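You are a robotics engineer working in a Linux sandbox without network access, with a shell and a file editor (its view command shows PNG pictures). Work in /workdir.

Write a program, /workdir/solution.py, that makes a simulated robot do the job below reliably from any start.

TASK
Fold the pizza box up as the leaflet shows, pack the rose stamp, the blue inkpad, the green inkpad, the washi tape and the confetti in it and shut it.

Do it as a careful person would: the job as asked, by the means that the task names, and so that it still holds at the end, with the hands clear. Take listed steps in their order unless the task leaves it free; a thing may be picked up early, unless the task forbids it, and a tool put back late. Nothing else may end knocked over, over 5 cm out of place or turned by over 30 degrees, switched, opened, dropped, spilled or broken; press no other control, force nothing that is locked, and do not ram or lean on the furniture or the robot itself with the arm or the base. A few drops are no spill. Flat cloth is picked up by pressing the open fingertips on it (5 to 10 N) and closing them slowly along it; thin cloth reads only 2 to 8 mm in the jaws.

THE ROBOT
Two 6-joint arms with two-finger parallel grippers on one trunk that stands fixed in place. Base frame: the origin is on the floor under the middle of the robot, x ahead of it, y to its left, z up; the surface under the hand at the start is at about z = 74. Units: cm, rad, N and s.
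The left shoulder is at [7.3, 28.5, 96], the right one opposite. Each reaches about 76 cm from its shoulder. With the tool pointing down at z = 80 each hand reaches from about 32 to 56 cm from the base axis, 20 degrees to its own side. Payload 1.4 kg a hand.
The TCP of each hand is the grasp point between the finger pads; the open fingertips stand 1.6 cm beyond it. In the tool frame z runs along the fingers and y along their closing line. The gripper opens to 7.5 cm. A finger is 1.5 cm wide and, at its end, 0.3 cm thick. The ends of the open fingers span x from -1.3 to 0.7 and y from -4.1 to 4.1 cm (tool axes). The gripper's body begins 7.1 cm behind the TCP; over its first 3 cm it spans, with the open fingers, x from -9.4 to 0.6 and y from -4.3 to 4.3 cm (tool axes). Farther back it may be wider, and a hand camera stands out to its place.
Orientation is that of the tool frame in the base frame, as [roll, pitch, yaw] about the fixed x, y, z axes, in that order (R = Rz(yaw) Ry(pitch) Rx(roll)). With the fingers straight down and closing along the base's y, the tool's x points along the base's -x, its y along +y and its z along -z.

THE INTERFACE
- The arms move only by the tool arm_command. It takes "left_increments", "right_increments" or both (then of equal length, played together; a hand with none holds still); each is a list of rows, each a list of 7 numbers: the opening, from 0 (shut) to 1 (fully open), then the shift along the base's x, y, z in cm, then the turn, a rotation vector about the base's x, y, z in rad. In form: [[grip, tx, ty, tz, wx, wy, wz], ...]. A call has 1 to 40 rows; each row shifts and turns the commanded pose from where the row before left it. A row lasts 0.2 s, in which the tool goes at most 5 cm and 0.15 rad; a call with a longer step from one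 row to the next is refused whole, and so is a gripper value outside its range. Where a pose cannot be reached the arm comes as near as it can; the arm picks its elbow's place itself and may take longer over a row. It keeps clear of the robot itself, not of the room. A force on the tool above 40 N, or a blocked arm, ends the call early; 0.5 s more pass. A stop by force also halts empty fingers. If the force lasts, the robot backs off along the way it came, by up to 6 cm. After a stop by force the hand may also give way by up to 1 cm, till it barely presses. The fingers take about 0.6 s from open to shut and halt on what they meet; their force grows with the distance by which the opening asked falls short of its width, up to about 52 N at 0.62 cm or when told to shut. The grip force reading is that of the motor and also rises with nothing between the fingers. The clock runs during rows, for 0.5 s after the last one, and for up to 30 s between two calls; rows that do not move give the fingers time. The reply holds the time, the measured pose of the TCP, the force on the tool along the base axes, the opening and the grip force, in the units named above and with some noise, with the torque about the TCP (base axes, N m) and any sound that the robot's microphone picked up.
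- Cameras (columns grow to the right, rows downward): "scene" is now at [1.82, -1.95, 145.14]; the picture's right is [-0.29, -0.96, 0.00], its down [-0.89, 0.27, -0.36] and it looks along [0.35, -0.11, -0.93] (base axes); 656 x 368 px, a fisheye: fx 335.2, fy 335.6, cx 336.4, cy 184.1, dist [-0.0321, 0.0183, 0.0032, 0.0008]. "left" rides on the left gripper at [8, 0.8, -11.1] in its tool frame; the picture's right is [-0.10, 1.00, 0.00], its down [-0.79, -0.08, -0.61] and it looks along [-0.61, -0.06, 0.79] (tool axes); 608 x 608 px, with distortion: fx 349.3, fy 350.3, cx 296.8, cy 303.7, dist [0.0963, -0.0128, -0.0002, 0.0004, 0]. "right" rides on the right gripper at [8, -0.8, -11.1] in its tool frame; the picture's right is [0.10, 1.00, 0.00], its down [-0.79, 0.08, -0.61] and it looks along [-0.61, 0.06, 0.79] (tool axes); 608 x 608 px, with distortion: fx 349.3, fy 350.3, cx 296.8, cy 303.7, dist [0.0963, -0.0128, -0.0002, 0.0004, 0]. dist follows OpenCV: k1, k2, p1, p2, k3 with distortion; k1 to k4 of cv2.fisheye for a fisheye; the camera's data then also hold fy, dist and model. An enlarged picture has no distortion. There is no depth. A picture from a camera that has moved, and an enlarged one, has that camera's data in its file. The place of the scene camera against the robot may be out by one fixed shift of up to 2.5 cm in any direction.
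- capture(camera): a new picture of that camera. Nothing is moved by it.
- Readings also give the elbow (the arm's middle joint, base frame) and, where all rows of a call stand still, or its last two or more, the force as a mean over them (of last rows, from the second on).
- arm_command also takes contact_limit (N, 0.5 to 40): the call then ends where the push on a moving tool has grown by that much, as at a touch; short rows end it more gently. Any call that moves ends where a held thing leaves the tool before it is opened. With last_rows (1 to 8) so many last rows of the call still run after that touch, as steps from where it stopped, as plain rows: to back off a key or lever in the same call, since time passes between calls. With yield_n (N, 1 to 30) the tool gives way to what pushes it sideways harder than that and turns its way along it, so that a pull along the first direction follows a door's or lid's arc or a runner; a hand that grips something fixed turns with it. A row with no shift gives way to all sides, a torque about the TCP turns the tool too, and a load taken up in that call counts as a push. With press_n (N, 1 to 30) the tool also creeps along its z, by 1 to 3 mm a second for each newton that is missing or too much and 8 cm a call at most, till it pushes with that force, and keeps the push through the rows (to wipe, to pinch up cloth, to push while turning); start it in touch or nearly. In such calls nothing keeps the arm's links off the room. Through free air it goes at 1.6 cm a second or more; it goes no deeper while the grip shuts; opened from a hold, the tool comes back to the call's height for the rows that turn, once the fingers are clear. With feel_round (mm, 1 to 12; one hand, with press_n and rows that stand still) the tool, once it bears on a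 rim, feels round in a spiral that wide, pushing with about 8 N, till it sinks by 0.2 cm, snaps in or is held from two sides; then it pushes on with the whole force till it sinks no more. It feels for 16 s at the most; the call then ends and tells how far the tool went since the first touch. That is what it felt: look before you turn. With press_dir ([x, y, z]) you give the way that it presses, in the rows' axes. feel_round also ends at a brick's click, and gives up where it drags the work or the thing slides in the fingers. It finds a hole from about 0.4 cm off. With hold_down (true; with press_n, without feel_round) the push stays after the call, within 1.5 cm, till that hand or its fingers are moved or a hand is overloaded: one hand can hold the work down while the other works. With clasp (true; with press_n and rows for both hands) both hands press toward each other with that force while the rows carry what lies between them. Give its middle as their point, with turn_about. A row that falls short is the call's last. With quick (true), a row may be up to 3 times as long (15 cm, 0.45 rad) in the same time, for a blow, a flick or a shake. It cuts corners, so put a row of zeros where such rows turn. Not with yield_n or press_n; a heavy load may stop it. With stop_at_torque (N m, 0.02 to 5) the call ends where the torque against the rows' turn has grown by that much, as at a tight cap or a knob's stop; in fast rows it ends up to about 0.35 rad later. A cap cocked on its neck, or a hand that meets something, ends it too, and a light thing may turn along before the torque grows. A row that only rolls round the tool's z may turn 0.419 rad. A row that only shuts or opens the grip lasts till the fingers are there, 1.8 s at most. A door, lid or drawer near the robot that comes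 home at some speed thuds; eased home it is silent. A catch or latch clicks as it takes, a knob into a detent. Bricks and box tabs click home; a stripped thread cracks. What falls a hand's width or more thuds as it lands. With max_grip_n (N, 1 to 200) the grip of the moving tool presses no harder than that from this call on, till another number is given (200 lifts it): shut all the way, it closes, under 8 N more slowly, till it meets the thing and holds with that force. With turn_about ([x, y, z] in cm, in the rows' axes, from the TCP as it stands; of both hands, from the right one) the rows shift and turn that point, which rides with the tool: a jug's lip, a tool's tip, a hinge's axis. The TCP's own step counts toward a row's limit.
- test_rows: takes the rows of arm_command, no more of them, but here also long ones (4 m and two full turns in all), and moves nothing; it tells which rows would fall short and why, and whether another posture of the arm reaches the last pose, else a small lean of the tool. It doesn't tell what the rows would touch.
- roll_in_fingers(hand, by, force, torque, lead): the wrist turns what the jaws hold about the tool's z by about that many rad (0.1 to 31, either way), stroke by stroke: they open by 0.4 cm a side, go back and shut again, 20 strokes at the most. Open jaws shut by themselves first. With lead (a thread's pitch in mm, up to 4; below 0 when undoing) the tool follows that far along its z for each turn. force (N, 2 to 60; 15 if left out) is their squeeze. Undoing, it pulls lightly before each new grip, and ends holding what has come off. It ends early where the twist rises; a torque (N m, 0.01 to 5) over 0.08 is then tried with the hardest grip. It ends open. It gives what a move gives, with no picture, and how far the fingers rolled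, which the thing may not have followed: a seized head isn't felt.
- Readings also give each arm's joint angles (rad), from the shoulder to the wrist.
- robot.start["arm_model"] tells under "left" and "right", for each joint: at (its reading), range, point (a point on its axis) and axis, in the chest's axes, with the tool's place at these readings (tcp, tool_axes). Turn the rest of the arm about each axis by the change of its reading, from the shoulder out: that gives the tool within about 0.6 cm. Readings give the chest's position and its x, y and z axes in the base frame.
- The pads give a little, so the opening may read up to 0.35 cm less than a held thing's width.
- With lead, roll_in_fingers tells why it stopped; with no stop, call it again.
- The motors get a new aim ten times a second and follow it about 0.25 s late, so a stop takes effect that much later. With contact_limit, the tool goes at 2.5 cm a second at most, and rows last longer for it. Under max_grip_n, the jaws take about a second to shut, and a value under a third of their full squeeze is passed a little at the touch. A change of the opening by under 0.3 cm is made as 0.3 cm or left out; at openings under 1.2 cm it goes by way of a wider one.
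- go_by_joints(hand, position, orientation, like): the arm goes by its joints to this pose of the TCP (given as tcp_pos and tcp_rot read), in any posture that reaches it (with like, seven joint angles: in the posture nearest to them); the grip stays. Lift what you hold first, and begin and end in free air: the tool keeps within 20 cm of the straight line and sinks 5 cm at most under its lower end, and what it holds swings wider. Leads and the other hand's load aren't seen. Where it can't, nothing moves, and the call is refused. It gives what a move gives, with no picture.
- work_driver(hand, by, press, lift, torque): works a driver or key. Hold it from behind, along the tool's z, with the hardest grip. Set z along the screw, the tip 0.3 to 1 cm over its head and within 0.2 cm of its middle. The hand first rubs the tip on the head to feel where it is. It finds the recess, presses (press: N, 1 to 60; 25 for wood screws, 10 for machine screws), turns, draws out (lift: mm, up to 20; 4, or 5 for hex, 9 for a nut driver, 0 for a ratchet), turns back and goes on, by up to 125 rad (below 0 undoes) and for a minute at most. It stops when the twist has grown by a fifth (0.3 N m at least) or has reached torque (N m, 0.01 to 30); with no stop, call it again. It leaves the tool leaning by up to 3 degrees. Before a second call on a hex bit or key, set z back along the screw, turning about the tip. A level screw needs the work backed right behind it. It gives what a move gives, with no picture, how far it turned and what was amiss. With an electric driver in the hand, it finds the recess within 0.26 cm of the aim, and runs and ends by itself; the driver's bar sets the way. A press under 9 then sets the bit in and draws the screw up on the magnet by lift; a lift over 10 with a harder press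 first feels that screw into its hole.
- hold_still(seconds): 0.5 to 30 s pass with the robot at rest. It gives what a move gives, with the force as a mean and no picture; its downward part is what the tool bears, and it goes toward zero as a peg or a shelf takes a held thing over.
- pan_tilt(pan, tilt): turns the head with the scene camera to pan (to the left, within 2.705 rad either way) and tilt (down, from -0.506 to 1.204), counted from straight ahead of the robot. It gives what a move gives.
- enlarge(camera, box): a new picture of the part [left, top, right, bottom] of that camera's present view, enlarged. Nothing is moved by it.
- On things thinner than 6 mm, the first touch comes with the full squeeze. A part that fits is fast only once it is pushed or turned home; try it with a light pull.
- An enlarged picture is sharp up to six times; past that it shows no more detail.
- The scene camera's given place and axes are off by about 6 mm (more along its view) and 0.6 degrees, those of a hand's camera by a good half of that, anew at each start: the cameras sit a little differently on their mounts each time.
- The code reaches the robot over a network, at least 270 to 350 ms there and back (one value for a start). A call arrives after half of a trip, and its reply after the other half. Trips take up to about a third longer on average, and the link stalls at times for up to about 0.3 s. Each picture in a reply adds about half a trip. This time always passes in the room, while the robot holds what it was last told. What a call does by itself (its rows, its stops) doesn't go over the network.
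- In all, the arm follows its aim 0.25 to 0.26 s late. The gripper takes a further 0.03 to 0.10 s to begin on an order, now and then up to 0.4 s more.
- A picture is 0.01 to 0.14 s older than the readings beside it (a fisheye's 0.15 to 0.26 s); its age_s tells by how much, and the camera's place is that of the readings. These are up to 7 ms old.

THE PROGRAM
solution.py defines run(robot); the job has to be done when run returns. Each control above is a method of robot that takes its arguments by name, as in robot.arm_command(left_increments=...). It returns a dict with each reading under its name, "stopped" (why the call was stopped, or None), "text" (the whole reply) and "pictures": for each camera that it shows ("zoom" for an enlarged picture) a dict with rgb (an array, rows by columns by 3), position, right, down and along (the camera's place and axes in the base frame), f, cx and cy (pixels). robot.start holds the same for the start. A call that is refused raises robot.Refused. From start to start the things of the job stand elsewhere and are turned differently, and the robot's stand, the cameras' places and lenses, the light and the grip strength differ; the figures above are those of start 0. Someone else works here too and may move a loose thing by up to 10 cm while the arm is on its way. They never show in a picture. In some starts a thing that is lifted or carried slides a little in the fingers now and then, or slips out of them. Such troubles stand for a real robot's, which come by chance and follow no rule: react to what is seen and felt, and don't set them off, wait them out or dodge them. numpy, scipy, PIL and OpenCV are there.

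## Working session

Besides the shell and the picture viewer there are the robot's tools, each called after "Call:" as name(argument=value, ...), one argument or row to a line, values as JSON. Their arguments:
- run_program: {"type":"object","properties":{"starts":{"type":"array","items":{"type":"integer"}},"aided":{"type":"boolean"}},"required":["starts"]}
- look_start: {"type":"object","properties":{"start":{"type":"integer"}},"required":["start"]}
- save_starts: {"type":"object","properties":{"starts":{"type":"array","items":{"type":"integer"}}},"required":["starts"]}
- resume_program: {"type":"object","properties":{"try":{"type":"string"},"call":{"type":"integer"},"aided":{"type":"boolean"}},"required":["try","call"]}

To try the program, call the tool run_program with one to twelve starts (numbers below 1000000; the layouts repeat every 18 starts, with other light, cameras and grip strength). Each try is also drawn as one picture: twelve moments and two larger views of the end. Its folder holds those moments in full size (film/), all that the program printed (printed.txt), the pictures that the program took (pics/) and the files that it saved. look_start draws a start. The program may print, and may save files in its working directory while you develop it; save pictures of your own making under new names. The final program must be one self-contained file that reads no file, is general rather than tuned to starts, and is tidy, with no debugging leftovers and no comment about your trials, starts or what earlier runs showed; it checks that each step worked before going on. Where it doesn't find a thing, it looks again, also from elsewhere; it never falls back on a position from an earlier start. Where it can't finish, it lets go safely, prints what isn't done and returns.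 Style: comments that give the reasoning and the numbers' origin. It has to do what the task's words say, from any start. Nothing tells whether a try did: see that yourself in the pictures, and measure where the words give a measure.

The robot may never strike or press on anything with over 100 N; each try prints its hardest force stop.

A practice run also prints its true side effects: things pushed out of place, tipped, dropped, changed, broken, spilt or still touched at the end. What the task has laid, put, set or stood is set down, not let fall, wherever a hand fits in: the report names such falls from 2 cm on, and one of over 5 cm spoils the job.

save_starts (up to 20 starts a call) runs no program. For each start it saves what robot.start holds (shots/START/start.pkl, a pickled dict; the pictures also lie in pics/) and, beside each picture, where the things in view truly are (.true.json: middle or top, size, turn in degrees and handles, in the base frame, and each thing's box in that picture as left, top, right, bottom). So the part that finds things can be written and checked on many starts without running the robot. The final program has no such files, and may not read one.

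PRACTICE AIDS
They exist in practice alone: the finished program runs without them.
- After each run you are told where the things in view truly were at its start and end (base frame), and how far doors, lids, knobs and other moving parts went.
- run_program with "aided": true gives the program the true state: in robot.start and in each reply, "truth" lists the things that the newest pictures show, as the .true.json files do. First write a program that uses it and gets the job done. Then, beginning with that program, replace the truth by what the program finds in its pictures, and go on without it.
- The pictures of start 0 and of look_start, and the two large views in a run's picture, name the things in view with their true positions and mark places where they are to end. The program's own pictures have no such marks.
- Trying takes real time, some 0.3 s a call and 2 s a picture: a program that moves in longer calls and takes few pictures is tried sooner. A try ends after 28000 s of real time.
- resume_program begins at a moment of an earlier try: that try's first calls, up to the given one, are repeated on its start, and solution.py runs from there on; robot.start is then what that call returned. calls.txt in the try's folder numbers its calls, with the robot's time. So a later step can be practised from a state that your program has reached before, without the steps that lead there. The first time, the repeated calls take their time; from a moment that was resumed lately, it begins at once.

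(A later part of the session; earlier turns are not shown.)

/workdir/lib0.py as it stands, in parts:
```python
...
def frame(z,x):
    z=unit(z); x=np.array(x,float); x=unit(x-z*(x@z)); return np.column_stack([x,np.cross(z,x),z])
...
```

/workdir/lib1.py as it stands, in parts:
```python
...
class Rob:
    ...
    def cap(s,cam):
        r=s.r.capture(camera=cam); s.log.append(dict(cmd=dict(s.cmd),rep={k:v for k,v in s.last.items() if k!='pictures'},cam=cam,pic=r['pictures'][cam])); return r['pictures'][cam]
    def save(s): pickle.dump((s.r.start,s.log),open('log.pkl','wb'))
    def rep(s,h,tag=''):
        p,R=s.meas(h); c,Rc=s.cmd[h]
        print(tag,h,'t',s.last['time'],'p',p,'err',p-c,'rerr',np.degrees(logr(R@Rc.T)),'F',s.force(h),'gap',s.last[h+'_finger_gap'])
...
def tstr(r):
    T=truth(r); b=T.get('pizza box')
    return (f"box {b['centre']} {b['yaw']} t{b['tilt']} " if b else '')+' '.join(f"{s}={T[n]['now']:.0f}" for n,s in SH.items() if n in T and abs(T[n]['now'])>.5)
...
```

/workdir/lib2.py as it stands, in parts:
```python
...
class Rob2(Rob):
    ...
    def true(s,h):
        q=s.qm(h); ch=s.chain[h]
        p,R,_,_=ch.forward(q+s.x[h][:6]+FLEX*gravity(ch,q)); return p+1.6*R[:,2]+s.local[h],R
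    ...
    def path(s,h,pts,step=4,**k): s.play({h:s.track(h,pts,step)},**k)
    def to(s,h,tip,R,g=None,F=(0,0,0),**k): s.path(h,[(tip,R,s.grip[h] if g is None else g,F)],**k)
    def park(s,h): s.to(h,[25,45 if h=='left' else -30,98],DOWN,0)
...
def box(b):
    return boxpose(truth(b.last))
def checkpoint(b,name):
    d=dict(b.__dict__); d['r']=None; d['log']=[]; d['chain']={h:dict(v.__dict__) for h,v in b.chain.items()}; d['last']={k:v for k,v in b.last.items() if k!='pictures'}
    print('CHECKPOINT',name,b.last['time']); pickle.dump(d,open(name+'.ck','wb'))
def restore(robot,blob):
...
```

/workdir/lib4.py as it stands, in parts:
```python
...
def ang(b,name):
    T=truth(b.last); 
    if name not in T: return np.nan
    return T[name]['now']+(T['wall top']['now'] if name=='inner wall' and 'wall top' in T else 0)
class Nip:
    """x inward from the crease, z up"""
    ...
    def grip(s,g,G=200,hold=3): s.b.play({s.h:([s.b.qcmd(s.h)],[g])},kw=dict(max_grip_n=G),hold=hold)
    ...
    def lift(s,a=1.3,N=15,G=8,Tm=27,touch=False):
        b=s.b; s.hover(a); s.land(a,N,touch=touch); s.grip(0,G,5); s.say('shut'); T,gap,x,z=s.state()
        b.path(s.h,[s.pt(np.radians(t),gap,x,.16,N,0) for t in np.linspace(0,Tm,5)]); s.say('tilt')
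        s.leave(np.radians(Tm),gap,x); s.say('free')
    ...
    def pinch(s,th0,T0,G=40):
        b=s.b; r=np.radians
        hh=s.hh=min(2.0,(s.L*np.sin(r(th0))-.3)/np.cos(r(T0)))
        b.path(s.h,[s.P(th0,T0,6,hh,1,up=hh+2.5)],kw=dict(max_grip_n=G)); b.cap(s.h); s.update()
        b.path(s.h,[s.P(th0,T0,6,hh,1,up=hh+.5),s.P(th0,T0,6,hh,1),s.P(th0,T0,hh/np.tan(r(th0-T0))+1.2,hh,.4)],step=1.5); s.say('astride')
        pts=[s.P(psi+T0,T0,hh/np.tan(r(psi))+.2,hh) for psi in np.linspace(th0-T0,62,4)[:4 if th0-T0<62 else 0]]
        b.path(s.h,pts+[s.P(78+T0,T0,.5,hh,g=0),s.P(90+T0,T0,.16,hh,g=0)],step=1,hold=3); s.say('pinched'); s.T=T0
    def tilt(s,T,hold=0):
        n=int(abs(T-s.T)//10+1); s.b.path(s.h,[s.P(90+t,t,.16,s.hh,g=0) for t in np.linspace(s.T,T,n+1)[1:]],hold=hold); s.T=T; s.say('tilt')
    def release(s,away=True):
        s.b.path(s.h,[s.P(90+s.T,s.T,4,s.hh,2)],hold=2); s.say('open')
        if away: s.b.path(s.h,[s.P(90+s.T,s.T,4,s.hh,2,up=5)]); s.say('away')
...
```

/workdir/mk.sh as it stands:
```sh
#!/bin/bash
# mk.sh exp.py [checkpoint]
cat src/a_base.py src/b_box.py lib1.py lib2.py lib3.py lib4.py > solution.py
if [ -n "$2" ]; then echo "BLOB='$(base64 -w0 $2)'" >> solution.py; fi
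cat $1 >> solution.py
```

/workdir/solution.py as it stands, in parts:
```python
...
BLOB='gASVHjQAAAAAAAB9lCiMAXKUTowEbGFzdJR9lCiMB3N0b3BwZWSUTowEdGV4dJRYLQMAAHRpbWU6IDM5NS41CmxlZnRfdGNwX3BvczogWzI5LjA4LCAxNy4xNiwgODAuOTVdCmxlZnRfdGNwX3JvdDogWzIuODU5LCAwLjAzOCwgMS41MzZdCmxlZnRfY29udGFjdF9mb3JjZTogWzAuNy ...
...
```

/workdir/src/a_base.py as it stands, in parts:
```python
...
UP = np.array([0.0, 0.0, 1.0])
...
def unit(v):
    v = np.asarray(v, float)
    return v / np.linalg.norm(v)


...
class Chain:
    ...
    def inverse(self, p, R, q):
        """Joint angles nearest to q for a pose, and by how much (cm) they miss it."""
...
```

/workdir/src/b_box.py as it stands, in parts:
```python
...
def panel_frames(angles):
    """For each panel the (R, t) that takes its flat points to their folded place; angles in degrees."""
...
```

```bash
cd /workdir; tail -3 runs/016_start16/calls.txt; cat > lib5.py <<'E'
def best_pose(b,h,tip,cands):
    ch=b.chain[h]
    for R in cands:
        q,m=ch.inverse(tip-1.6*R[:,2],R,np.array([0,.7,1.2,.8,1.57,0]))
        if m<.05 and (q>ch.low+[.1,.1,.35,.15,.1,.1]).all() and (q<ch.high-.12).all(): return R
    print('no pose',h,tip); return cands[-1]
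def hold(b,h,u,v,top,x,N=10,leans=(20,25,30,35,40,45),g=0):
    c,B=box(b); tip=c+B@[u,v,.16]; d=unit(B@np.r_[top,0])
    R=best_pose(b,h,tip,[frame(-UP*np.cos(t)-d*np.sin(t),B@np.r_[x,0]) for t in np.radians(leans)])
    b.path(h,[(tip+UP*9,R,g,(0,0,0)),(tip+UP*1,R,g,(0,0,0))]); b.path(h,[(tip,R,g,(0,0,-3))],step=1,hold=1)
    b.local[h][2]-=b.true(h)[0][2]-74.2; b.path(h,[(tip,R,g,(0,0,-N))],hold=1); b.rep(h,'hold'); return tip,R
def unhold(b,h,tip,R): b.path(h,[(tip,R,b.grip[h],(0,0,0)),(tip+UP*9,R,b.grip[h],(0,0,0))])
def support(R,n,depth):
    pts=np.array([(x,y,0) for x in (-1.3-.7*depth,.7) for y in (-.3-.25*depth,.3+.25*depth)])
    return (pts@R.T@n).max()
def ear(b,su,sv,top,xdir,h='left',rad=4.2,depth=2):
    nm=('left ' if su<0 else 'right '); side=ang(b,nm+'side'); name=nm+('front' if sv<0 else 'back')+' ear'
    c,B=box(b); R=frame(-UP,B@np.r_[xdir,0]); key='ear'+('F' if sv<0 else 'B')+('L' if su<0 else 'R')
    def P(e,back=0,F=0):
        Rr,t=panel_frames({key:e,'side'+key[-1]:side+(90-side)*min(1,max(0,e)/30)})[key]
        p=c+B@(Rr@[su*13.1,sv*(6.78+rad),.08]+t); n=B@Rr[:,2]; n[2]=0; n=unit(n)
        p=p-n*(support(R,n,depth)+.08+back); p[2]=74+5.1-depth
        return p,R,0,n*F
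    e0=ang(b,name); e0=0 if np.isnan(e0) else e0
    p=P(e0,1); b.path(h,[(p[0]+UP*5,)+p[1:],p]); 
    b.path(h,[P(e,0,.5+e/100) for e in np.linspace(e0+10,top,9)],step=1.5,hold=1); print(' ear',tstr(b.last))
    b.path(h,[P(e) for e in np.linspace(top-20,top*.6-20,4)],step=2); p=P(top*.6-20); b.path(h,[(p[0]+UP*5,)+p[1:]]); print(' free',tstr(b.last))
E
sed -i 's/lib4.py >/lib4.py lib5.py >/' mk.sh
cat > e10.py <<'E'
def run(robot):
    b=restore(robot,BLOB); b.cap('left')
    n=Nip(b,'left','left side',side=1)
    n.pinch(ang(b,n.name),0); n.o=n.o+[-9,-3,0]; n.inw=np.array([1.,0,0]); n.al=np.cross(UP,n.inw)
    b.path('left',[n.P(90,0,.16,n.hh,g=0)],step=1.5); n.tilt(-15); n.release()
    c,B=box(b); b.to('left',c+[0,8,18],frame(-UP,[-1,0,0]),0); robot.pan_tilt(pan=.3,tilt=1.1); b.last=robot.capture(camera='scene')|{k:v for k,v in b.last.items() if k!='truth'}; print(tstr(b.last))
    b.local['right'][2]=-.3
    hp=hold(b,'right',0,-15,[0,-1],[-1,0]); print(tstr(b.last))
    ear(b,-1,1,130,[-1,-.3]); ear(b,1,1,130,[-.6,-1])
    checkpoint(b,'backears')
    ear(b,-1,-1,130,[-1,-.3]); ear(b,1,-1,130,[-1,-.3])
    unhold(b,'right',*hp); b.park('right')
    c,B=box(b); b.to('left',c+[0,0,14],frame(-UP,[-1,0,0]),0); b.cap('left'); b.park('left'); b.cap('scene')
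    checkpoint(b,'ears')
    b.save()
E
./mk.sh e10.py runs/016_start16/sides.ck
```

```text
205 545.4 s arm_command
206 546.8 s arm_command
207 577.7 s hold_still
```

Call:
resume_program(
  try="runs/016_start16",
  call=207,
  aided=true,
)

```text
start 16: the program crashed; ended at 612 s after 19 calls; force stops 0; side effects: kit box inner is still touched; picture: runs/017_start16/film.png
truly, at the start (base frame, cm): pizza box middle [42.8, 14.5, 74.1], turned 0.0 degrees; rose stamp middle [49.5, -10.6, 75.4], turned -85.0 degrees; blue inkpad middle [56.7, -10.4, 75.3], turned -94.0 degrees; green inkpad middle [56.7, -17.6, 75.3], turned -86.0 degrees; washi tape middle [49.5, -17.7, 75.3], turned -90.0 degrees; confetti middle [42.3, -14.0, 75.4], turned -90.0 degrees; pizza box left front ear middle [32.2, 4.8, 74.1], turned to -0.0 degrees (shut 90.0, open 0.0); pizza box left side middle [32.1, 14.5, 74.1], turned to -0.0 degrees (shut 90.0, open 0.0); pizza box front wall middle [42.8, 4.8, 74.1], turned to -0.0 degrees (shut 90.0, open 0.0); pizza box wall top middle [42.8, 2.0, 74.1], turned to -0.0 degrees (shut 90.0, open 0.0); pizza box inner wall middle [42.8, -0.8, 74.1], turned to -0.0 degrees (shut 90.0, open 0.0); pizza box left back ear middle [32.2, 24.1, 74.1], turned to 0.0 degrees (shut 90.0, open 0.0); pizza box back wall middle [42.8, 24.1, 74.1], turned to -0.0 degrees (shut 90.0, open 0.0); pizza box right front ear middle [53.5, 4.8, 74.1], turned to -0.0 degrees (shut 90.0, open 0.0); pizza box right side middle [53.6, 14.5, 74.1], turned to -0.0 degrees (shut 90.0, open 0.0); pizza box left lid wing middle [33.2, 33.7, 74.1], turned to 0.0 degrees (shut 90.0, open 0.0)
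truly, at the end (base frame, cm): pizza box middle [37.2, 14.8, 74.1], turned -1.0 degrees; rose stamp middle [49.5, -10.6, 75.4], turned -85.0 degrees; pizza box inside top [37.2, 15.0, 74.3], turned -1.0 degrees; green inkpad middle [56.7, -17.6, 75.3], turned -86.0 degrees; washi tape middle [49.5, -17.7, 75.3], turned -90.0 degrees; confetti middle [42.3, -14.0, 75.4], turned -90.0 degrees; pizza box inner wall middle [36.8, -0.5, 74.1], turned to 0.2 degrees (shut 90.0, open 0.0); pizza box wall top middle [36.9, 2.3, 74.1], turned to -0.2 degrees (shut 90.0, open 0.0); pizza box front wall middle [37.0, 5.2, 74.1], turned to 0.0 degrees (shut 90.0, open 0.0); pizza box left back ear middle [28.7, 24.6, 76.6], turned to 2.9 degrees (shut 90.0, open 0.0); pizza box left front ear middle [28.0, 5.4, 76.6], turned to -1.2 degrees (shut 90.0, open 0.0); pizza box right front ear middle [45.6, 4.9, 76.7], turned to -7.2 degrees (shut 90.0, open 0.0); pizza box back wall middle [37.4, 24.5, 74.1], turned to -0.1 degrees (shut 90.0, open 0.0); pizza box left side middle [28.3, 15.1, 76.6], turned to 73.5 degrees (shut 90.0, open 0.0); pizza box left lid wing middle [28.0, 34.2, 74.2], turned to 1.1 degrees (shut 90.0, open 0.0); pizza box lid middle [37.7, 33.7, 74.1], turned to 0.1 degrees (shut 90.0, open 0.0)
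truly, parts that move: pizza box left front ear turns from 90 (shut) to 0 (open) degrees: -0 at the start, -1.2 to -0 on the way, -1.2 at the end; pizza box left side turns from 90 (shut) to 0 (open) degrees: -0 at the start, -0 to 126.6 on the way, 73.5 at the end; pizza box front wall turns from 90 (shut) to 0 (open) degrees: -0 at the start, -0.1 to 0.3 on the way, 0 at the end; pizza box wall top turns from 90 (shut) to 0 (open) degrees: -0 at the start, -0.2 to -0 on the way, -0.2 at the end; pizza box inner wall turns from 90 (shut) to 0 (open) degrees: -0 at the start, -0 to 0.2 on the way, 0.2 at the end; pizza box left back ear turns from 90 (shut) to 0 (open) degrees: 0 at the start, -0.1 to 2.9 on the way, 2.9 at the end; pizza box back wall turns from 90 (shut) to 0 (open) degrees: -0 at the start, -0.8 to 0.3 on the way, -0.1 at the end; pizza box right front ear turns from 90 (shut) to 0 (open) degrees: -0 at the start, -7.7 to -0 on the way, -7.2 at the end
 0 box [36.6, 14.9, 74.1] 0.0 t0 LS=72 RS=86 LW=1
box [36.6, 14.9, 74.1] 0.0 t0 LS=72 RS=86 RFE=-7 RBE=-8 LW=1 RW=1
hold right t 602.5 p [36.39 -1.83 75.58] err [1.23 1.87 2.95] rerr [ 4.91 -1.69 -0.4 ] F [-0.1 -0.2 10.9] gap 0.0
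box [36.6, 14.9, 74.1] 0.0 t0 LS=72 RS=86 RFE=-7 RBE=-8
 ear box [37.1, 14.8, 74.1] -1.0 t0 LS=127 LFE=-1 RFE=-7 LBE=1 LW=1
 free box [37.2, 14.8, 74.1] -1.0 t0 LS=74 LFE=-1 RFE=-7 LBE=3 LW=1
  r = _umath_linalg.det(a, signature=signature)
Traceback (most recent call last):
  File "solution.py", line 517, in run
    ear(b,-1,1,130,[-1,-.3]); ear(b,1,1,130,[-.6,-1])
                              ~~~^^^^^^^^^^^^^^^^^^^^
  File "solution.py", line 505, in ear
    p=P(e0,1); b.path(h,[(p[0]+UP*5,)+p[1:],p]);
               ~~~~~~^^^^^^^^^^^^^^^^^^^^^^^^^^
  File "solution.py", line 293, in path
    def path(s,h,pts,step=4,**k): s.play({h:s.track(h,pts,step)},**k)
                                            ~~~~~~~^^^^^^^^^^^^
  File "solution.py", line 285, in track
    q=s.plan(h,tip,R,F,q0); n=1
  File "solution.py", line 255, in plan
    q,m=ch.inverse(tip-1.6*R[:,2],R,s.q(h) if q0 is None else q0)
        ~~~~~~~~~~^^^^^^^^^^^^^^^^^^^^^^^^^^^^^^^^^^^^^^^^^^^^^^^
  File "solution.py", line 63, in inverse
    miss = np.r_[p - p0, 20 * turn_of(R @ R0.T)]
                              ~~~~~~~^^^^^^^^^^
  File "solution.py", line 22, in turn_of
    return Rotation.from_matrix(matrix).as_rotvec()
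           ~~~~~~~~~~~~~~~~~~~~^^^^^^^^
  File "scipy/spatial/transform/_rotation.pyx", line 1159, in scipy.spatial.transform._rotation.Rotation.from_matrix
numpy.linalg.LinAlgError: SVD did not converge
```

```bash
cd /workdir; cat >> lib5.py <<'E'
def feasible(b,h,poses):
    ch=b.chain[h]; q=np.array([0,.7,1.2,.8,1.57,0]); worst=9
    for p in poses:
        q,m=ch.inverse(p[0]-1.6*p[1][:,2],p[1],q); worst=min(worst,-m if m>.05 else min((q-ch.low-[0,0,.25,0,0,0]).min(),(ch.high-q).min()))
    return worst
def ear(b,su,sv,top,h='left',depth=2):
    name=('left ' if su<0 else 'right ')+('front' if sv<0 else 'back')+' ear'
    def P(e,sx,gap=0,up=0,M=0):
        t=np.radians(e); d=B@[-su*np.sin(t),sv*np.cos(t),0]; rad=4.2 if sx>0 else 3.2
        return c+B@[su*8.13,sv*6.78,5.1-depth+up]+d*rad,frame(-UP,d*sx),gap/7.5,np.r_[0,0,0,0,0,su*sv*M]
    c,B=box(b)
    opts=[(feasible(b,h,[P(e,sx) for e in np.linspace(e0,top,6)]),e0,sx) for e0 in (0,12,24) for sx in (-1,1)]
    _,e0,sx=next((o for o in opts if o[0]>.12),max(opts)); print(name,np.round(opts,2).tolist(),e0,sx)
    def A(gap,up): p=P(0,sx,gap,up); return (p[0],P(e0,sx)[1],p[2],p[3])
    b.path(h,[A(6,6)],kw=dict(max_grip_n=200)); b.cap(h); c,B=box(b)
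    b.path(h,[A(6,3),A(6,0)],step=2); b.path(h,[P(e0,sx,0)],hold=4); print(' pinch',b.last[h+'_finger_gap'],tstr(b.last))
    b.path(h,[P(e,sx,M=10+e/8) for e in np.linspace(e0+10,top,9)],hold=1); print(' rolled',b.last[h+'_finger_gap'],tstr(b.last))
    e=top*.6-5; b.path(h,[P(x,sx) for x in np.linspace(top-10,e,4)]); b.path(h,[P(e,sx,3.5)],hold=2); b.path(h,[P(e,sx,3.5,7)]); print(' free',tstr(b.last))
E
cat > e10.py <<'E'
def run(robot):
    b=restore(robot,BLOB); b.cap('left')
    n=Nip(b,'left','left side',side=1)
    n.pinch(ang(b,n.name),0); n.o=n.o+[-9,-3,0]; n.inw=np.array([1.,0,0]); n.al=np.cross(UP,n.inw)
    b.path('left',[n.P(90,0,.16,n.hh,g=0)],step=1.5); n.tilt(-15); n.release()
    c,B=box(b); b.to('left',c+[0,8,18],frame(-UP,[-1,0,0]),0); robot.pan_tilt(pan=.3,tilt=1.1); b.last=robot.capture(camera='scene')|{k:v for k,v in b.last.items() if k!='truth'}; print(tstr(b.last))
    b.local['right'][2]=-.3
    hp=hold(b,'right',0,-15,[0,-1],[0,-1],N=15,g=1); print(tstr(b.last))
    ear(b,-1,1,135); ear(b,1,1,135)
    checkpoint(b,'backears')
    ear(b,-1,-1,135); ear(b,1,-1,135)
    unhold(b,'right',*hp); b.park('right')
    c,B=box(b); b.to('left',c+[0,0,14],frame(-UP,[-1,0,0]),0); b.cap('left'); b.park('left'); b.cap('scene')
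    checkpoint(b,'ears')
    b.save()
E
./mk.sh e10.py runs/016_start16/sides.ck
```

```text
(no output)
```

Call:
resume_program(
  try="runs/016_start16",
  call=207,
  aided=true,
)

```text
start 16: the program ran to its end; ended at 674 s after 53 calls; force stops 0; side effects: kit box inner is still touched; picture: runs/018_start16/film.png
truly, at the start (base frame, cm): pizza box middle [42.8, 14.5, 74.1], turned 0.0 degrees; rose stamp middle [49.5, -10.6, 75.4], turned -85.0 degrees; blue inkpad middle [56.7, -10.4, 75.3], turned -94.0 degrees; green inkpad middle [56.7, -17.6, 75.3], turned -86.0 degrees; washi tape middle [49.5, -17.7, 75.3], turned -90.0 degrees; confetti middle [42.3, -14.0, 75.4], turned -90.0 degrees; pizza box left front ear middle [32.2, 4.8, 74.1], turned to -0.0 degrees (shut 90.0, open 0.0); pizza box left side middle [32.1, 14.5, 74.1], turned to -0.0 degrees (shut 90.0, open 0.0); pizza box front wall middle [42.8, 4.8, 74.1], turned to -0.0 degrees (shut 90.0, open 0.0); pizza box wall top middle [42.8, 2.0, 74.1], turned to -0.0 degrees (shut 90.0, open 0.0); pizza box inner wall middle [42.8, -0.8, 74.1], turned to -0.0 degrees (shut 90.0, open 0.0); pizza box left back ear middle [32.2, 24.1, 74.1], turned to 0.0 degrees (shut 90.0, open 0.0); pizza box back wall middle [42.8, 24.1, 74.1], turned to -0.0 degrees (shut 90.0, open 0.0); pizza box right front ear middle [53.5, 4.8, 74.1], turned to -0.0 degrees (shut 90.0, open 0.0); pizza box right side middle [53.6, 14.5, 74.1], turned to -0.0 degrees (shut 90.0, open 0.0); pizza box left lid wing middle [33.2, 33.7, 74.1], turned to 0.0 degrees (shut 90.0, open 0.0)
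truly, at the end (base frame, cm): pizza box middle [36.6, 14.9, 74.1], turned 0.0 degrees; rose stamp middle [49.5, -10.6, 75.4], turned -85.0 degrees; pizza box inside top [36.6, 15.0, 74.3], turned 0.0 degrees; blue inkpad middle [56.7, -10.4, 75.3], turned -94.0 degrees; green inkpad middle [56.7, -17.6, 75.3], turned -86.0 degrees; washi tape middle [49.5, -17.7, 75.3], turned -90.0 degrees; confetti middle [42.3, -14.0, 75.4], turned -90.0 degrees; pizza box inner wall middle [36.7, -0.5, 74.1], turned to 0.4 degrees (shut 90.0, open 0.0); pizza box wall top middle [36.7, 2.4, 74.1], turned to 0.0 degrees (shut 90.0, open 0.0); pizza box front wall middle [36.6, 5.2, 74.1], turned to -0.5 degrees (shut 90.0, open 0.0); pizza box left front ear middle [27.7, 5.1, 76.6], turned to -0.2 degrees (shut 90.0, open 0.0); pizza box right front ear middle [45.2, 5.2, 76.7], turned to -7.1 degrees (shut 90.0, open 0.0); gift goods tray middle [49.5, -14.0, 74.6], turned -90.0 degrees; pizza box right side middle [44.8, 14.9, 76.7], turned to 87.7 degrees (shut 90.0, open 0.0); pizza box left side middle [27.7, 14.8, 76.6], turned to 72.3 degrees (shut 90.0, open 0.0); pizza box right back ear middle [42.1, 22.6, 76.8], turned to 70.4 degrees (shut 90.0, open 0.0)
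truly, parts that move: pizza box left front ear turns from 90 (shut) to 0 (open) degrees: -0 at the start, -0.2 to -0 on the way, -0.2 at the end; pizza box left side turns from 90 (shut) to 0 (open) degrees: -0 at the start, -0 to 90.4 on the way, 72.3 at the end; pizza box front wall turns from 90 (shut) to 0 (open) degrees: -0 at the start, -0.9 to 0.4 on the way, -0.5 at the end; pizza box wall top turns from 90 (shut) to 0 (open) degrees: -0 at the start, -0.2 to 0.1 on the way, 0 at the end; pizza box inner wall turns from 90 (shut) to 0 (open) degrees: -0 at the start, -0 to 0.5 on the way, 0.4 at the end; pizza box left back ear turns from 90 (shut) to 0 (open) degrees: 0 at the start, 0 to 136.2 on the way, 70.8 at the end; pizza box back wall turns from 90 (shut) to 0 (open) degrees: -0 at the start, -0.7 to 0.3 on the way, 0.2 at the end; pizza box right front ear turns from 90 (shut) to 0 (open) degrees: -0 at the start, -7.2 to -0 on the way, -7.1 at the end
 to 12 N']
NOTE ['left hand out of reach, approached as far as the arm can: row 2 (row 2: the arm would meet the other arm; short by 1.5 cm and 0.105 rad)', 'the left forearm leant on something, up to 18 N']
 free box [36.6, 15.0, 74.2] 0.0 t0 LS=72 RS=88 RFE=-7 RBE=70 FW=-1
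right front ear [[-27.62, 0.0, -1.0], [-0.4, 0.0, 1.0], [-27.62, 12.0, -1.0], [0.19, 12.0, 1.0], [-27.62, 24.0, -1.0], [0.4, 24.0, 1.0]] 12 1
NOTE ['left hand out of reach, approached as far as the arm can: row 1 (row 1: the arm would meet the other arm; short by 1.7 cm and 0.122 rad)', 'the left forearm leant on something, up to 13 N']
NOTE ['left hand out of reach, approached as far as the arm can: row 1 (row 1: the arm would meet the other arm; short by 1.6 cm and 0.14 rad)', 'the left forearm leant on something, up to 13 N']
NOTE ['left hand out of reach, approached as far as the arm can: row 1 (row 1: the arm would meet the other arm; short by 0.9 cm and 0.087 rad)', 'the left forearm leant on something, up to 13 N']
 pinch 5.37 box [36.6, 15.0, 74.2] 0.0 t0 LS=72 RS=88 RFE=-7 LBE=71 FW=-1
NOTE ['left hand out of reach, approached as far as the arm can: row 2 (row 2: the arm would meet the other arm; short by 1.1 cm and 0.087 rad)', 'the left forearm leant on something, up to 16 N']
 rolled 0.0 box [36.6, 15.0, 74.2] 0.0 t0 LS=72 RS=88 RFE=-7 LBE=71 RBE=70 FW=-1
NOTE ['left hand out of reach, approached as far as the arm can: row 1 (row 1: the arm would meet the other arm; short by 0.9 cm and 0.14 rad)', 'the left forearm leant on something, up to 11 N']
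NOTE ['left hand out of reach, approached as far as the arm can: row 1 (row 1: the arm would meet the other arm; short by 3.7 cm and 0.035 rad)', 'the left forearm leant on something, up to 13 N']
NOTE ['left hand out of reach, approached as far as the arm can: row 1 (row 1: the arm would meet the other arm; short by 3.1 cm and 0.017 rad)', 'the left forearm leant on something, up to 12 N']
 free box [36.6, 14.9, 74.1] 0.0 t0 LS=72 RS=88 RFE=-7 LBE=71 RBE=70 FW=-1
NOTE ['right hand out of reach, approached as far as the arm can: row 1 (row 1: the arm would meet the other arm; short by 2.4 cm and 0.07 rad)', 'the right forearm leant on something, up to 10 N']
NOTE ['right hand out of reach, approached as far as the arm can: row 1 (row 1: the arm would meet the other arm; short by 3.8 cm and 0.14 rad)', 'the right forearm leant on something, up to 11 N']
NOTE ['the left forearm leant on something, up to 11 N']
CHECKPOINT ears 672.8
```

```bash
cd /workdir; cat runs/018_start16/printed.txt | cut -c1-170| sed -n 8,26p; grep -n CHECK runs/018_start16/printed.txt; cat runs/018_start16/calls.txt | sed -n 218,245p | tr '\n' ';'
```

```text
hold right t 603.8 p [36.3  -1.65 75.71] err [2.99 2.92 3.81] rerr [ 6.73 -5.67  0.09] F [-2.  -0.5 15.8] gap 7.47
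box [36.6, 15.0, 74.1] 0.0 t0 LS=72 RS=86 RFE=-7 RBE=-8
left back ear [[0.46, 0.0, -1.0], [-29.01, 0.0, 1.0], [0.6, 12.0, -1.0], [-29.01, 12.0, 1.0], [0.66, 24.0, -1.0], [-29.01, 24.0, 1.0]] 0 -1
 pinch 0.15 box [36.6, 15.0, 74.1] 0.0 t0 LS=90 RFE=-7 LW=1
 rolled 0.15 box [36.6, 15.0, 74.1] 0.0 t0 LS=90 RS=86 RFE=-7 LBE=136
 free box [36.6, 15.0, 74.1] 0.0 t0 LS=72 RFE=-7 LBE=71 RBE=-8
right back ear [[-44.25, 0.0, -1.0], [0.7, 0.0, 1.0], [-44.25, 12.0, -1.0], [0.78, 12.0, 1.0], [-44.25, 24.0, -1.0], [0.78, 24.0, 1.0]] 0 1
 pinch 0.15 box [36.6, 15.0, 74.1] 0.0 t0 RS=90 RFE=-7 RW=1
 rolled 0.15 box [36.6, 15.0, 74.1] 0.0 t0 RS=91 RFE=-7 LBE=71 RBE=136
 free box [36.6, 15.0, 74.2] 0.0 t0 RS=88 RFE=-7 LBE=71 RBE=70 FW=-1
CHECKPOINT backears 641.6
left front ear [[0.74, 0.0, -1.0], [-52.11, 0.0, 1.0], [0.74, 12.0, -1.0], [-52.11, 12.0, 1.0], [0.74, 24.0, -1.0], [-52.11, 24.0, 1.0]] 0 -1
NOTE ['left hand out of reach, approached as far as the arm can: row 6 (row 6: the arm would meet the other arm; short by 2.1 cm and 0.14 rad)']
NOTE ['left hand out of reach, approached as far as the arm can: row 1 (row 1: the arm would meet the other arm; short by 1.9 cm and 0.105 rad)']
NOTE ['left hand out of reach, approached as far as the arm can: row 1 (row 1: the arm would meet the other arm; short by 2.7 cm and 0.14 rad)']
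 pinch 4.83 box [36.6, 15.0, 74.2] 0.0 t0 LS=72 RS=88 RFE=-7 RBE=70 FW=-1
NOTE ['left hand out of reach, approached as far as the arm can: row 1 (row 1: the arm would meet the other arm; short by 3.3 cm and 0.122 rad)']
 rolled 0.0 box [36.6, 15.0, 74.2] 0.0 t0 LS=72 RS=88 RFE=-7 RBE=70 FW=-1
NOTE ['left hand out of reach, approached as far as the arm can: row 16 (row 16: the arm would meet the other arm; short by 0.2 cm and 0.07 rad)', 'the left forearm leant
18:CHECKPOINT backears 641.6
44:CHECKPOINT ears 672.8
218 596.1 s pan_tilt;219 596.5 s capture;220 600.6 s arm_command;221 602.3 s arm_command;222 603.8 s arm_command;223 607.2 s arm_command;224 607.5 s capture;225 609.4 s arm_command;226 611.7 s arm_command;227 616.5 s arm_command;228 619.6 s arm_command;229 621.3 s arm_command;230 622.6 s arm_command;231 626.4 s arm_command;232 626.8 s capture;233 628.6 s arm_command;234 630.9 s arm_command;235 635.5 s arm_command;236 638.6 s arm_command;237 640.2 s arm_command;238 641.6 s arm_command;239 643.8 s arm_command;240 644.1 s capture;241 645.9 s arm_command;242 647.0 s arm_command;243 648.1 s arm_command;244 652.2 s arm_command;245 653.8 s arm_command;
```

View /workdir/runs/018_start16/film.png

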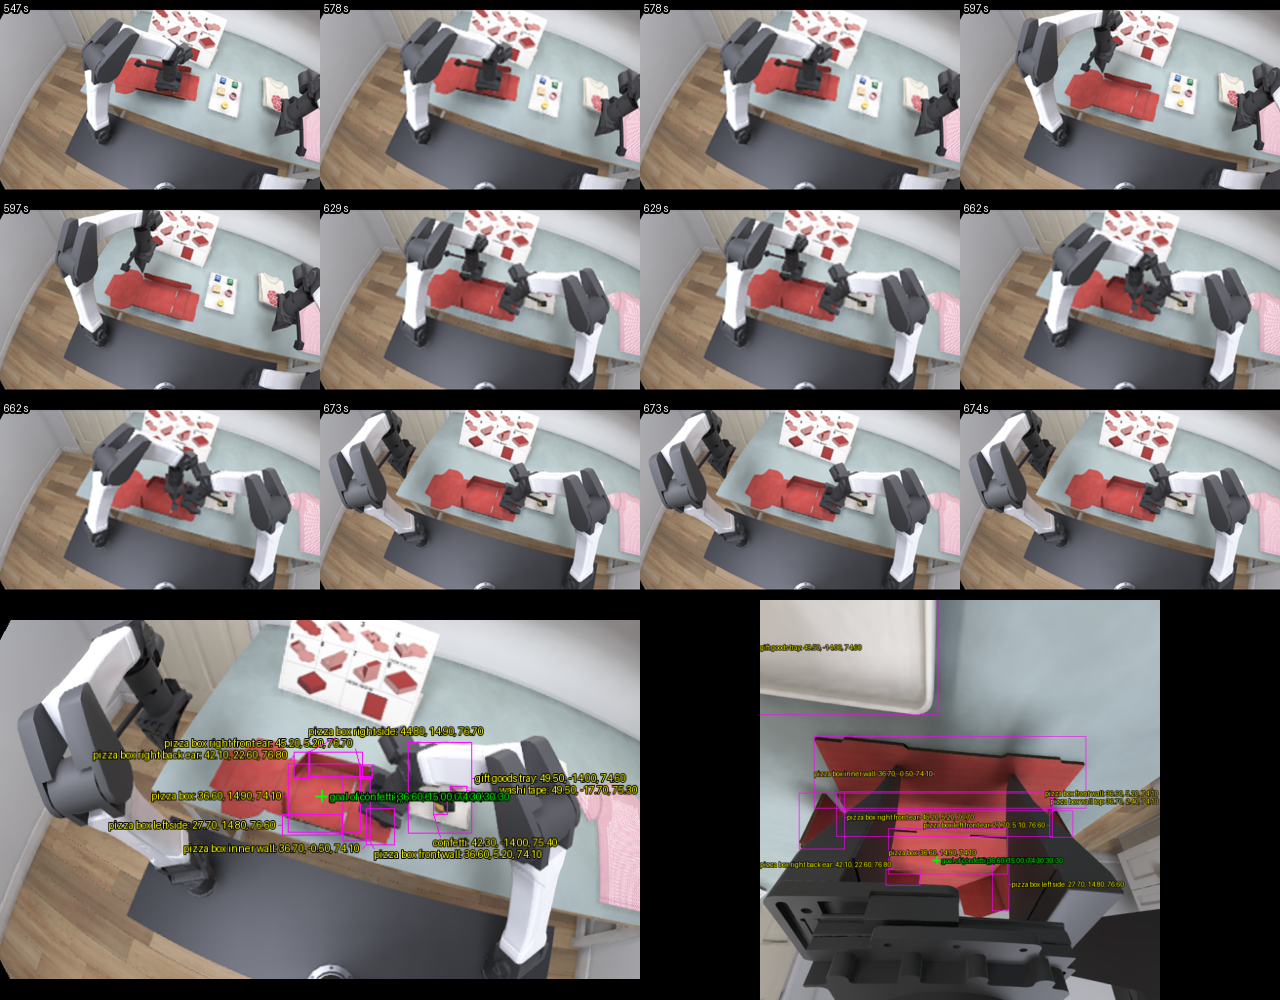

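```bash
cd /workdir; cat >> lib5.py <<'E'
def look(b,cam='scene'):
    r=b.r.capture(camera=cam); b.last=b.last|{'truth':r['truth']}; b.log.append(dict(cmd=dict(b.cmd),rep={k:v for k,v in b.last.items() if k!='pictures'},cam=cam,pic=r['pictures'][cam]))
E
cat > e10.py <<'E'
def run(robot):
    b=restore(robot,BLOB); look(b)
    c,B=box(b); t,R=b.true('right'); unhold(b,'right',t,R)
    hp=hold(b,'right',6,-16.8,[.3,-1],[-1,-.3],N=8,leans=(30,35,40)); ear(b,-1,-1,140); unhold(b,'right',*hp)
    c,B=box(b); b.to('left',c+[6,4,13],b.true('left')[1])
    hp=hold(b,'right',-6,-16.8,[-.8,-.6],[.6,-.8],N=8,leans=(30,35,40)); ear(b,1,-1,140); unhold(b,'right',*hp); b.park('right'); look(b)
    checkpoint(b,'ears')
    n=Nip(b,'left','inner wall',Tmax=.7)
    for k in range(4):
        print('lift',k); n.lift(a=1.0,touch=k==0,Tm=27)
        if ang(b,n.name)>17: break
    checkpoint(b,'lifted')
    n.pinch(ang(b,n.name),-15); n.tilt(0); n.tilt(40)
    n.o=n.o+n.inw*1.0+UP*3.2; n.tilt(40); n.o=n.o-n.inw*.7-UP*1.4; n.tilt(-15); n.release()
    look(b); print(tstr(b.last))
    checkpoint(b,'prefold')
    b.save()
E
./mk.sh e10.py runs/018_start16/backears.ck
```

```text
(no output)
```

Call:
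resume_program(
  try="runs/018_start16",
  call=238,
  aided=true,
)

```text
start 16: the program ran to its end; ended at 808 s after 77 calls; force stops 0; side effects: none; picture: runs/019_start16/film.png
truly, at the start (base frame, cm): pizza box middle [42.8, 14.5, 74.1], turned 0.0 degrees; rose stamp middle [49.5, -10.6, 75.4], turned -85.0 degrees; blue inkpad middle [56.7, -10.4, 75.3], turned -94.0 degrees; green inkpad middle [56.7, -17.6, 75.3], turned -86.0 degrees; washi tape middle [49.5, -17.7, 75.3], turned -90.0 degrees; confetti middle [42.3, -14.0, 75.4], turned -90.0 degrees; pizza box left front ear middle [32.2, 4.8, 74.1], turned to -0.0 degrees (shut 90.0, open 0.0); pizza box left side middle [32.1, 14.5, 74.1], turned to -0.0 degrees (shut 90.0, open 0.0); pizza box front wall middle [42.8, 4.8, 74.1], turned to -0.0 degrees (shut 90.0, open 0.0); pizza box wall top middle [42.8, 2.0, 74.1], turned to -0.0 degrees (shut 90.0, open 0.0); pizza box inner wall middle [42.8, -0.8, 74.1], turned to -0.0 degrees (shut 90.0, open 0.0); pizza box left back ear middle [32.2, 24.1, 74.1], turned to 0.0 degrees (shut 90.0, open 0.0); pizza box back wall middle [42.8, 24.1, 74.1], turned to -0.0 degrees (shut 90.0, open 0.0); pizza box right front ear middle [53.5, 4.8, 74.1], turned to -0.0 degrees (shut 90.0, open 0.0); pizza box right side middle [53.6, 14.5, 74.1], turned to -0.0 degrees (shut 90.0, open 0.0); pizza box left lid wing middle [33.2, 33.7, 74.1], turned to 0.0 degrees (shut 90.0, open 0.0)
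truly, at the end (base frame, cm): pizza box middle [36.4, 17.3, 74.1], turned 4.0 degrees; rose stamp middle [49.5, -10.6, 75.4], turned -85.0 degrees; pizza box inside top [36.4, 17.4, 74.3], turned 4.0 degrees; blue inkpad middle [56.7, -10.4, 75.3], turned -94.0 degrees; green inkpad middle [56.7, -17.6, 75.3], turned -86.0 degrees; washi tape middle [49.5, -17.7, 75.3], turned -90.0 degrees; confetti middle [42.3, -14.0, 75.4], turned -90.0 degrees; pizza box inner wall middle [37.5, 2.0, 74.7], turned to 4.0 degrees (shut 90.0, open 0.0); pizza box wall top middle [37.3, 4.8, 74.2], turned to 5.7 degrees (shut 90.0, open 0.0); pizza box right front ear middle [42.3, 10.0, 76.8], turned to 72.1 degrees (shut 90.0, open 0.0); pizza box front wall middle [37.1, 7.6, 74.2], turned to 0.6 degrees (shut 90.0, open 0.0); pizza box left front ear middle [30.7, 9.1, 77.4], turned to 71.7 degrees (shut 90.0, open 0.0); gift goods tray middle [49.5, -14.0, 74.6], turned -90.0 degrees; pizza box right side middle [44.6, 17.9, 76.7], turned to 88.0 degrees (shut 90.0, open 0.0); pizza box left side middle [27.5, 16.6, 76.6], turned to 72.3 degrees (shut 90.0, open 0.0); pizza box lid middle [35.0, 36.1, 74.1], turned to 0.0 degrees (shut 90.0, open 0.0)
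truly, parts that move: pizza box left front ear turns from 90 (shut) to 0 (open) degrees: -0 at the start, -0.2 to 140 on the way, 71.7 at the end; pizza box left side turns from 90 (shut) to 0 (open) degrees: -0 at the start, -0 to 90.4 on the way, 72.3 at the end; pizza box front wall turns from 90 (shut) to 0 (open) degrees: -0 at the start, -2.2 to 1.3 on the way, 0.6 at the end; pizza box wall top turns from 90 (shut) to 0 (open) degrees: -0 at the start, -0.2 to 19.5 on the way, 5.7 at the end; pizza box inner wall turns from 90 (shut) to 0 (open) degrees: -0 at the start, -0.9 to 17 on the way, 4 at the end; pizza box left back ear turns from 90 (shut) to 0 (open) degrees: 0 at the start, 0 to 136.2 on the way, 69.8 at the end; pizza box back wall turns from 90 (shut) to 0 (open) degrees: -0 at the start, -0.7 to 0.7 on the way, 0 at the end; pizza box right front ear turns from 90 (shut) to 0 (open) degrees: -0 at the start, -7.2 to 138 on the way, 72.1 at the end
=72 LBE=70 WT=2 IW=-1
lift 1
  shut: T -1 gap 6.24 x 0.34 z 0.06 Fz 15 G 5 box [36.9, 14.9, 74.1] 2.0 t0 LS=72 RS=88 LFE=72 RFE=72 RBE=70 WT=3 IW=-1
  tilt: T 26 gap 5.58 x 0.32 z -0.05 Fz 14 G 6 box [36.9, 15.0, 74.1] 2.0 t0 LS=72 RS=88 LFE=72 RFE=81 RBE=70 WT=18 IW=15
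NOTE ['stopped in row 2 (left hand): the held thing left the tool; the commanded pose is now the measured one']
  free: T 14 gap 7.50 x 0.24 z 6.82 Fz -0 G 0 box [37.0, 15.5, 74.1] 3.0 t0 LS=72 RS=88 LFE=72 RFE=72 LBE=70 WT=3
lift 2
  shut: T -1 gap 6.03 x 0.19 z 0.05 Fz 16 G 11 box [37.0, 15.3, 74.1] 3.0 t0 LS=72 RS=88 LFE=72 RFE=72 RBE=70 WT=4 IW=1
  tilt: T 26 gap 5.07 x 0.11 z 0.01 Fz 14 G 12 box [37.0, 15.7, 74.1] 3.0 t0 LS=72 RS=88 LFE=72 RFE=72 RBE=70 WT=16 IW=17
  free: T 14 gap 7.50 x 0.16 z 6.80 Fz -1 G 0 box [36.9, 16.0, 74.1] 3.0 t0 LS=72 RS=88 LFE=72 RFE=72 RBE=70 WT=4 IW=2
lift 3
  shut: T -2 gap 6.30 x 0.44 z 0.06 Fz 15 G 6 box [36.9, 15.8, 74.1] 3.0 t0 LS=72 RS=88 LFE=72 RFE=72 RBE=70 WT=4 IW=2
  tilt: T 26 gap 5.25 x 0.30 z -0.02 Fz 15 G 3 box [37.0, 16.2, 74.1] 4.0 t0 LS=72 RS=88 LFE=72 RFE=77 RBE=69 WT=20 IW=16
  free: T 14 gap 7.47 x 0.54 z 6.66 Fz -2 G 0 box [36.9, 16.7, 74.1] 4.0 t0 LS=72 RS=88 LFE=72 RFE=72 LBE=70 WT=5 IW=3
CHECKPOINT lifted 787.1
  astride: T -14 gap 2.40 x -3.59 z 1.06 Fz 1 G 0 box [36.9, 16.7, 74.1] 4.0 t0 LS=72 RS=88 LFE=72 RFE=72 RBE=69 WT=5 IW=3
  pinched: T -15 gap 0.00 x -1.26 z 4.92 Fz -1 G 33 box [36.4, 17.3, 74.1] 4.0 t0 LS=72 RS=88 LFE=72 RFE=72 RBE=69 FW=1 WT=6 IW=4
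  tilt: T -0 gap 0.00 x 0.03 z 5.14 Fz 0 G 33 box [36.4, 17.3, 74.1] 4.0 t0 LS=72 RS=88 LFE=72 RFE=72 LBE=70 RBE=69 FW=1 WT=6 IW=4
  tilt: T 40 gap 0.00 x 3.22 z 4.31 Fz 0 G 33 box [36.4, 17.3, 74.1] 4.0 t0 LS=72 RS=88 LFE=72 RFE=72 LBE=70 RBE=69 FW=1 WT=6 IW=4
  tilt: T 40 gap 0.00 x 3.32 z 3.81 Fz -3 G 34 box [36.4, 17.3, 74.1] 4.0 t0 LS=72 RS=88 LFE=72 RFE=72 LBE=70 RBE=69 FW=1 WT=6 IW=4
  tilt: T -14 gap 0.00 x -1.32 z 5.32 Fz 0 G 33 box [36.4, 17.3, 74.1] 4.0 t0 LS=72 RS=88 LFE=72 RFE=72 RBE=69 FW=1 WT=6 IW=4
  open: T -14 gap 3.99 x 0.47 z 5.84 Fz 0 G 0 box [36.4, 17.3, 74.1] 4.0 t0 LS=72 RS=88 LFE=72 RFE=72 RBE=69 FW=1 WT=6 IW=4
unreachable left [37.62  2.15 86.5 ] 2.28 [0.73 1.05 0.68 1.54 1.75 0.81]
clipped left [ 0.    0.    0.   -0.04  0.    0.  ]
  away: T -10 gap 3.99 x -2.76 z 9.81 Fz -1 G 0 box [36.4, 17.3, 74.1] 4.0 t0 LS=72 RS=88 LFE=72 RFE=72 RBE=69 FW=1 WT=6 IW=4
box [36.4, 17.3, 74.1] 4.0 t0 LS=72 RS=88 LFE=72 RFE=72 FW=1 WT=6 IW=4
CHECKPOINT prefold 807.3
```

```bash
cd /workdir; cat $(ls -d runs/* | tail -1)/printed.txt | cut -c1-150| head -22
```

```text
hold right t 650.4 p [42.7  -3.55 75.57] err [0.47 1.23 3.  ] rerr [ 3.86 -0.34 -0.84] F [-3.  -0.6  8.2] gap 0.0
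left front ear [[0.66, 0.0, -1.0], [-54.0, 0.0, 1.0], [0.66, 12.0, -1.0], [-54.0, 12.0, 1.0], [0.66, 24.0, -1.0], [-54.0, 24.0, 1.0]] 0 -1
 pinch 0.15 box [36.7, 15.1, 74.1] 0.0 t0 LS=90 RS=88 RFE=-7 LBE=71
 rolled 0.15 box [36.4, 15.0, 74.3] 1.0 t1 LS=89 RS=88 LFE=140 RFE=-7 LBE=71 FW=1
 free box [36.4, 15.0, 74.1] 1.0 t0 LS=73 RS=88 LFE=73 RFE=-7 LBE=71
hold right t 682.1 p [29.75 -3.28 75.4 ] err [2.23 2.18 2.65] rerr [ 4.82 -5.55  0.04] F [-1.6 -1.2  9.8] gap 0.0
right front ear [[-29.35, 0.0, -1.0], [-0.65, 0.0, 1.0], [-29.35, 12.0, -1.0], [0.18, 12.0, 1.0], [-29.35, 24.0, -1.0], [0.39, 24.0, 1.0]] 12 1
 pinch 0.15 box [36.5, 15.1, 74.1] 1.0 t0 LS=73 RS=90 LFE=73 RFE=12 RBE=70
 rolled 0.15 box [36.7, 15.0, 74.3] 0.0 t1 LS=73 RS=90 LFE=73 RFE=138 RBE=70 FW=-2 IW=1 BW=1
 free box [36.6, 15.0, 74.2] 0.0 t0 LS=73 RS=88 LFE=73 RFE=72 LBE=71 RBE=70 FW=-1
CHECKPOINT ears 707.4
inner wall [(np.float64(0.13809996564836383), 1), (np.float64(125.1131457426807), -1)]
lift 0
  local [ 0.    0.   -0.77]
  shut: T -1 gap 6.45 x 0.53 z 0.07 Fz 14 G 9 box [36.7, 14.8, 74.1] 0.0 t0 LS=73 RS=88 LFE=73 RFE=72 RBE=70 WT=1
  tilt: T 24 gap 4.02 x 0.41 z -0.03 Fz 16 G 0 box [36.7, 14.7, 74.1] 0.0 t0 LS=72 RS=89 LFE=72 RFE=86 RBE=70 WT=2 IW=-1
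  free: T 13 gap 7.47 x 0.88 z 6.74 Fz -1 G 0 box [36.9, 15.2, 74.1] 2.0 t0 LS=72 RS=88 LFE=72 RFE=72 LBE=70 WT=2 IW=-1
lift 1
  shut: T -1 gap 6.24 x 0.34 z 0.06 Fz 15 G 5 box [36.9, 14.9, 74.1] 2.0 t0 LS=72 RS=88 LFE=72 RFE=72 RBE=70 WT=3 IW=-1
  tilt: T 26 gap 5.58 x 0.32 z -0.05 Fz 14 G 6 box [36.9, 15.0, 74.1] 2.0 t0 LS=72 RS=88 LFE=72 RFE=81 RBE=70 WT=18 IW=15
NOTE ['stopped in row 2 (left hand): the held thing left the tool; the commanded pose is now the measured one']
  free: T 14 gap 7.50 x 0.24 z 6.82 Fz -0 G 0 box [37.0, 15.5, 74.1] 3.0 t0 LS=72 RS=88 LFE=72 RFE=72 LBE=70 WT=3
```

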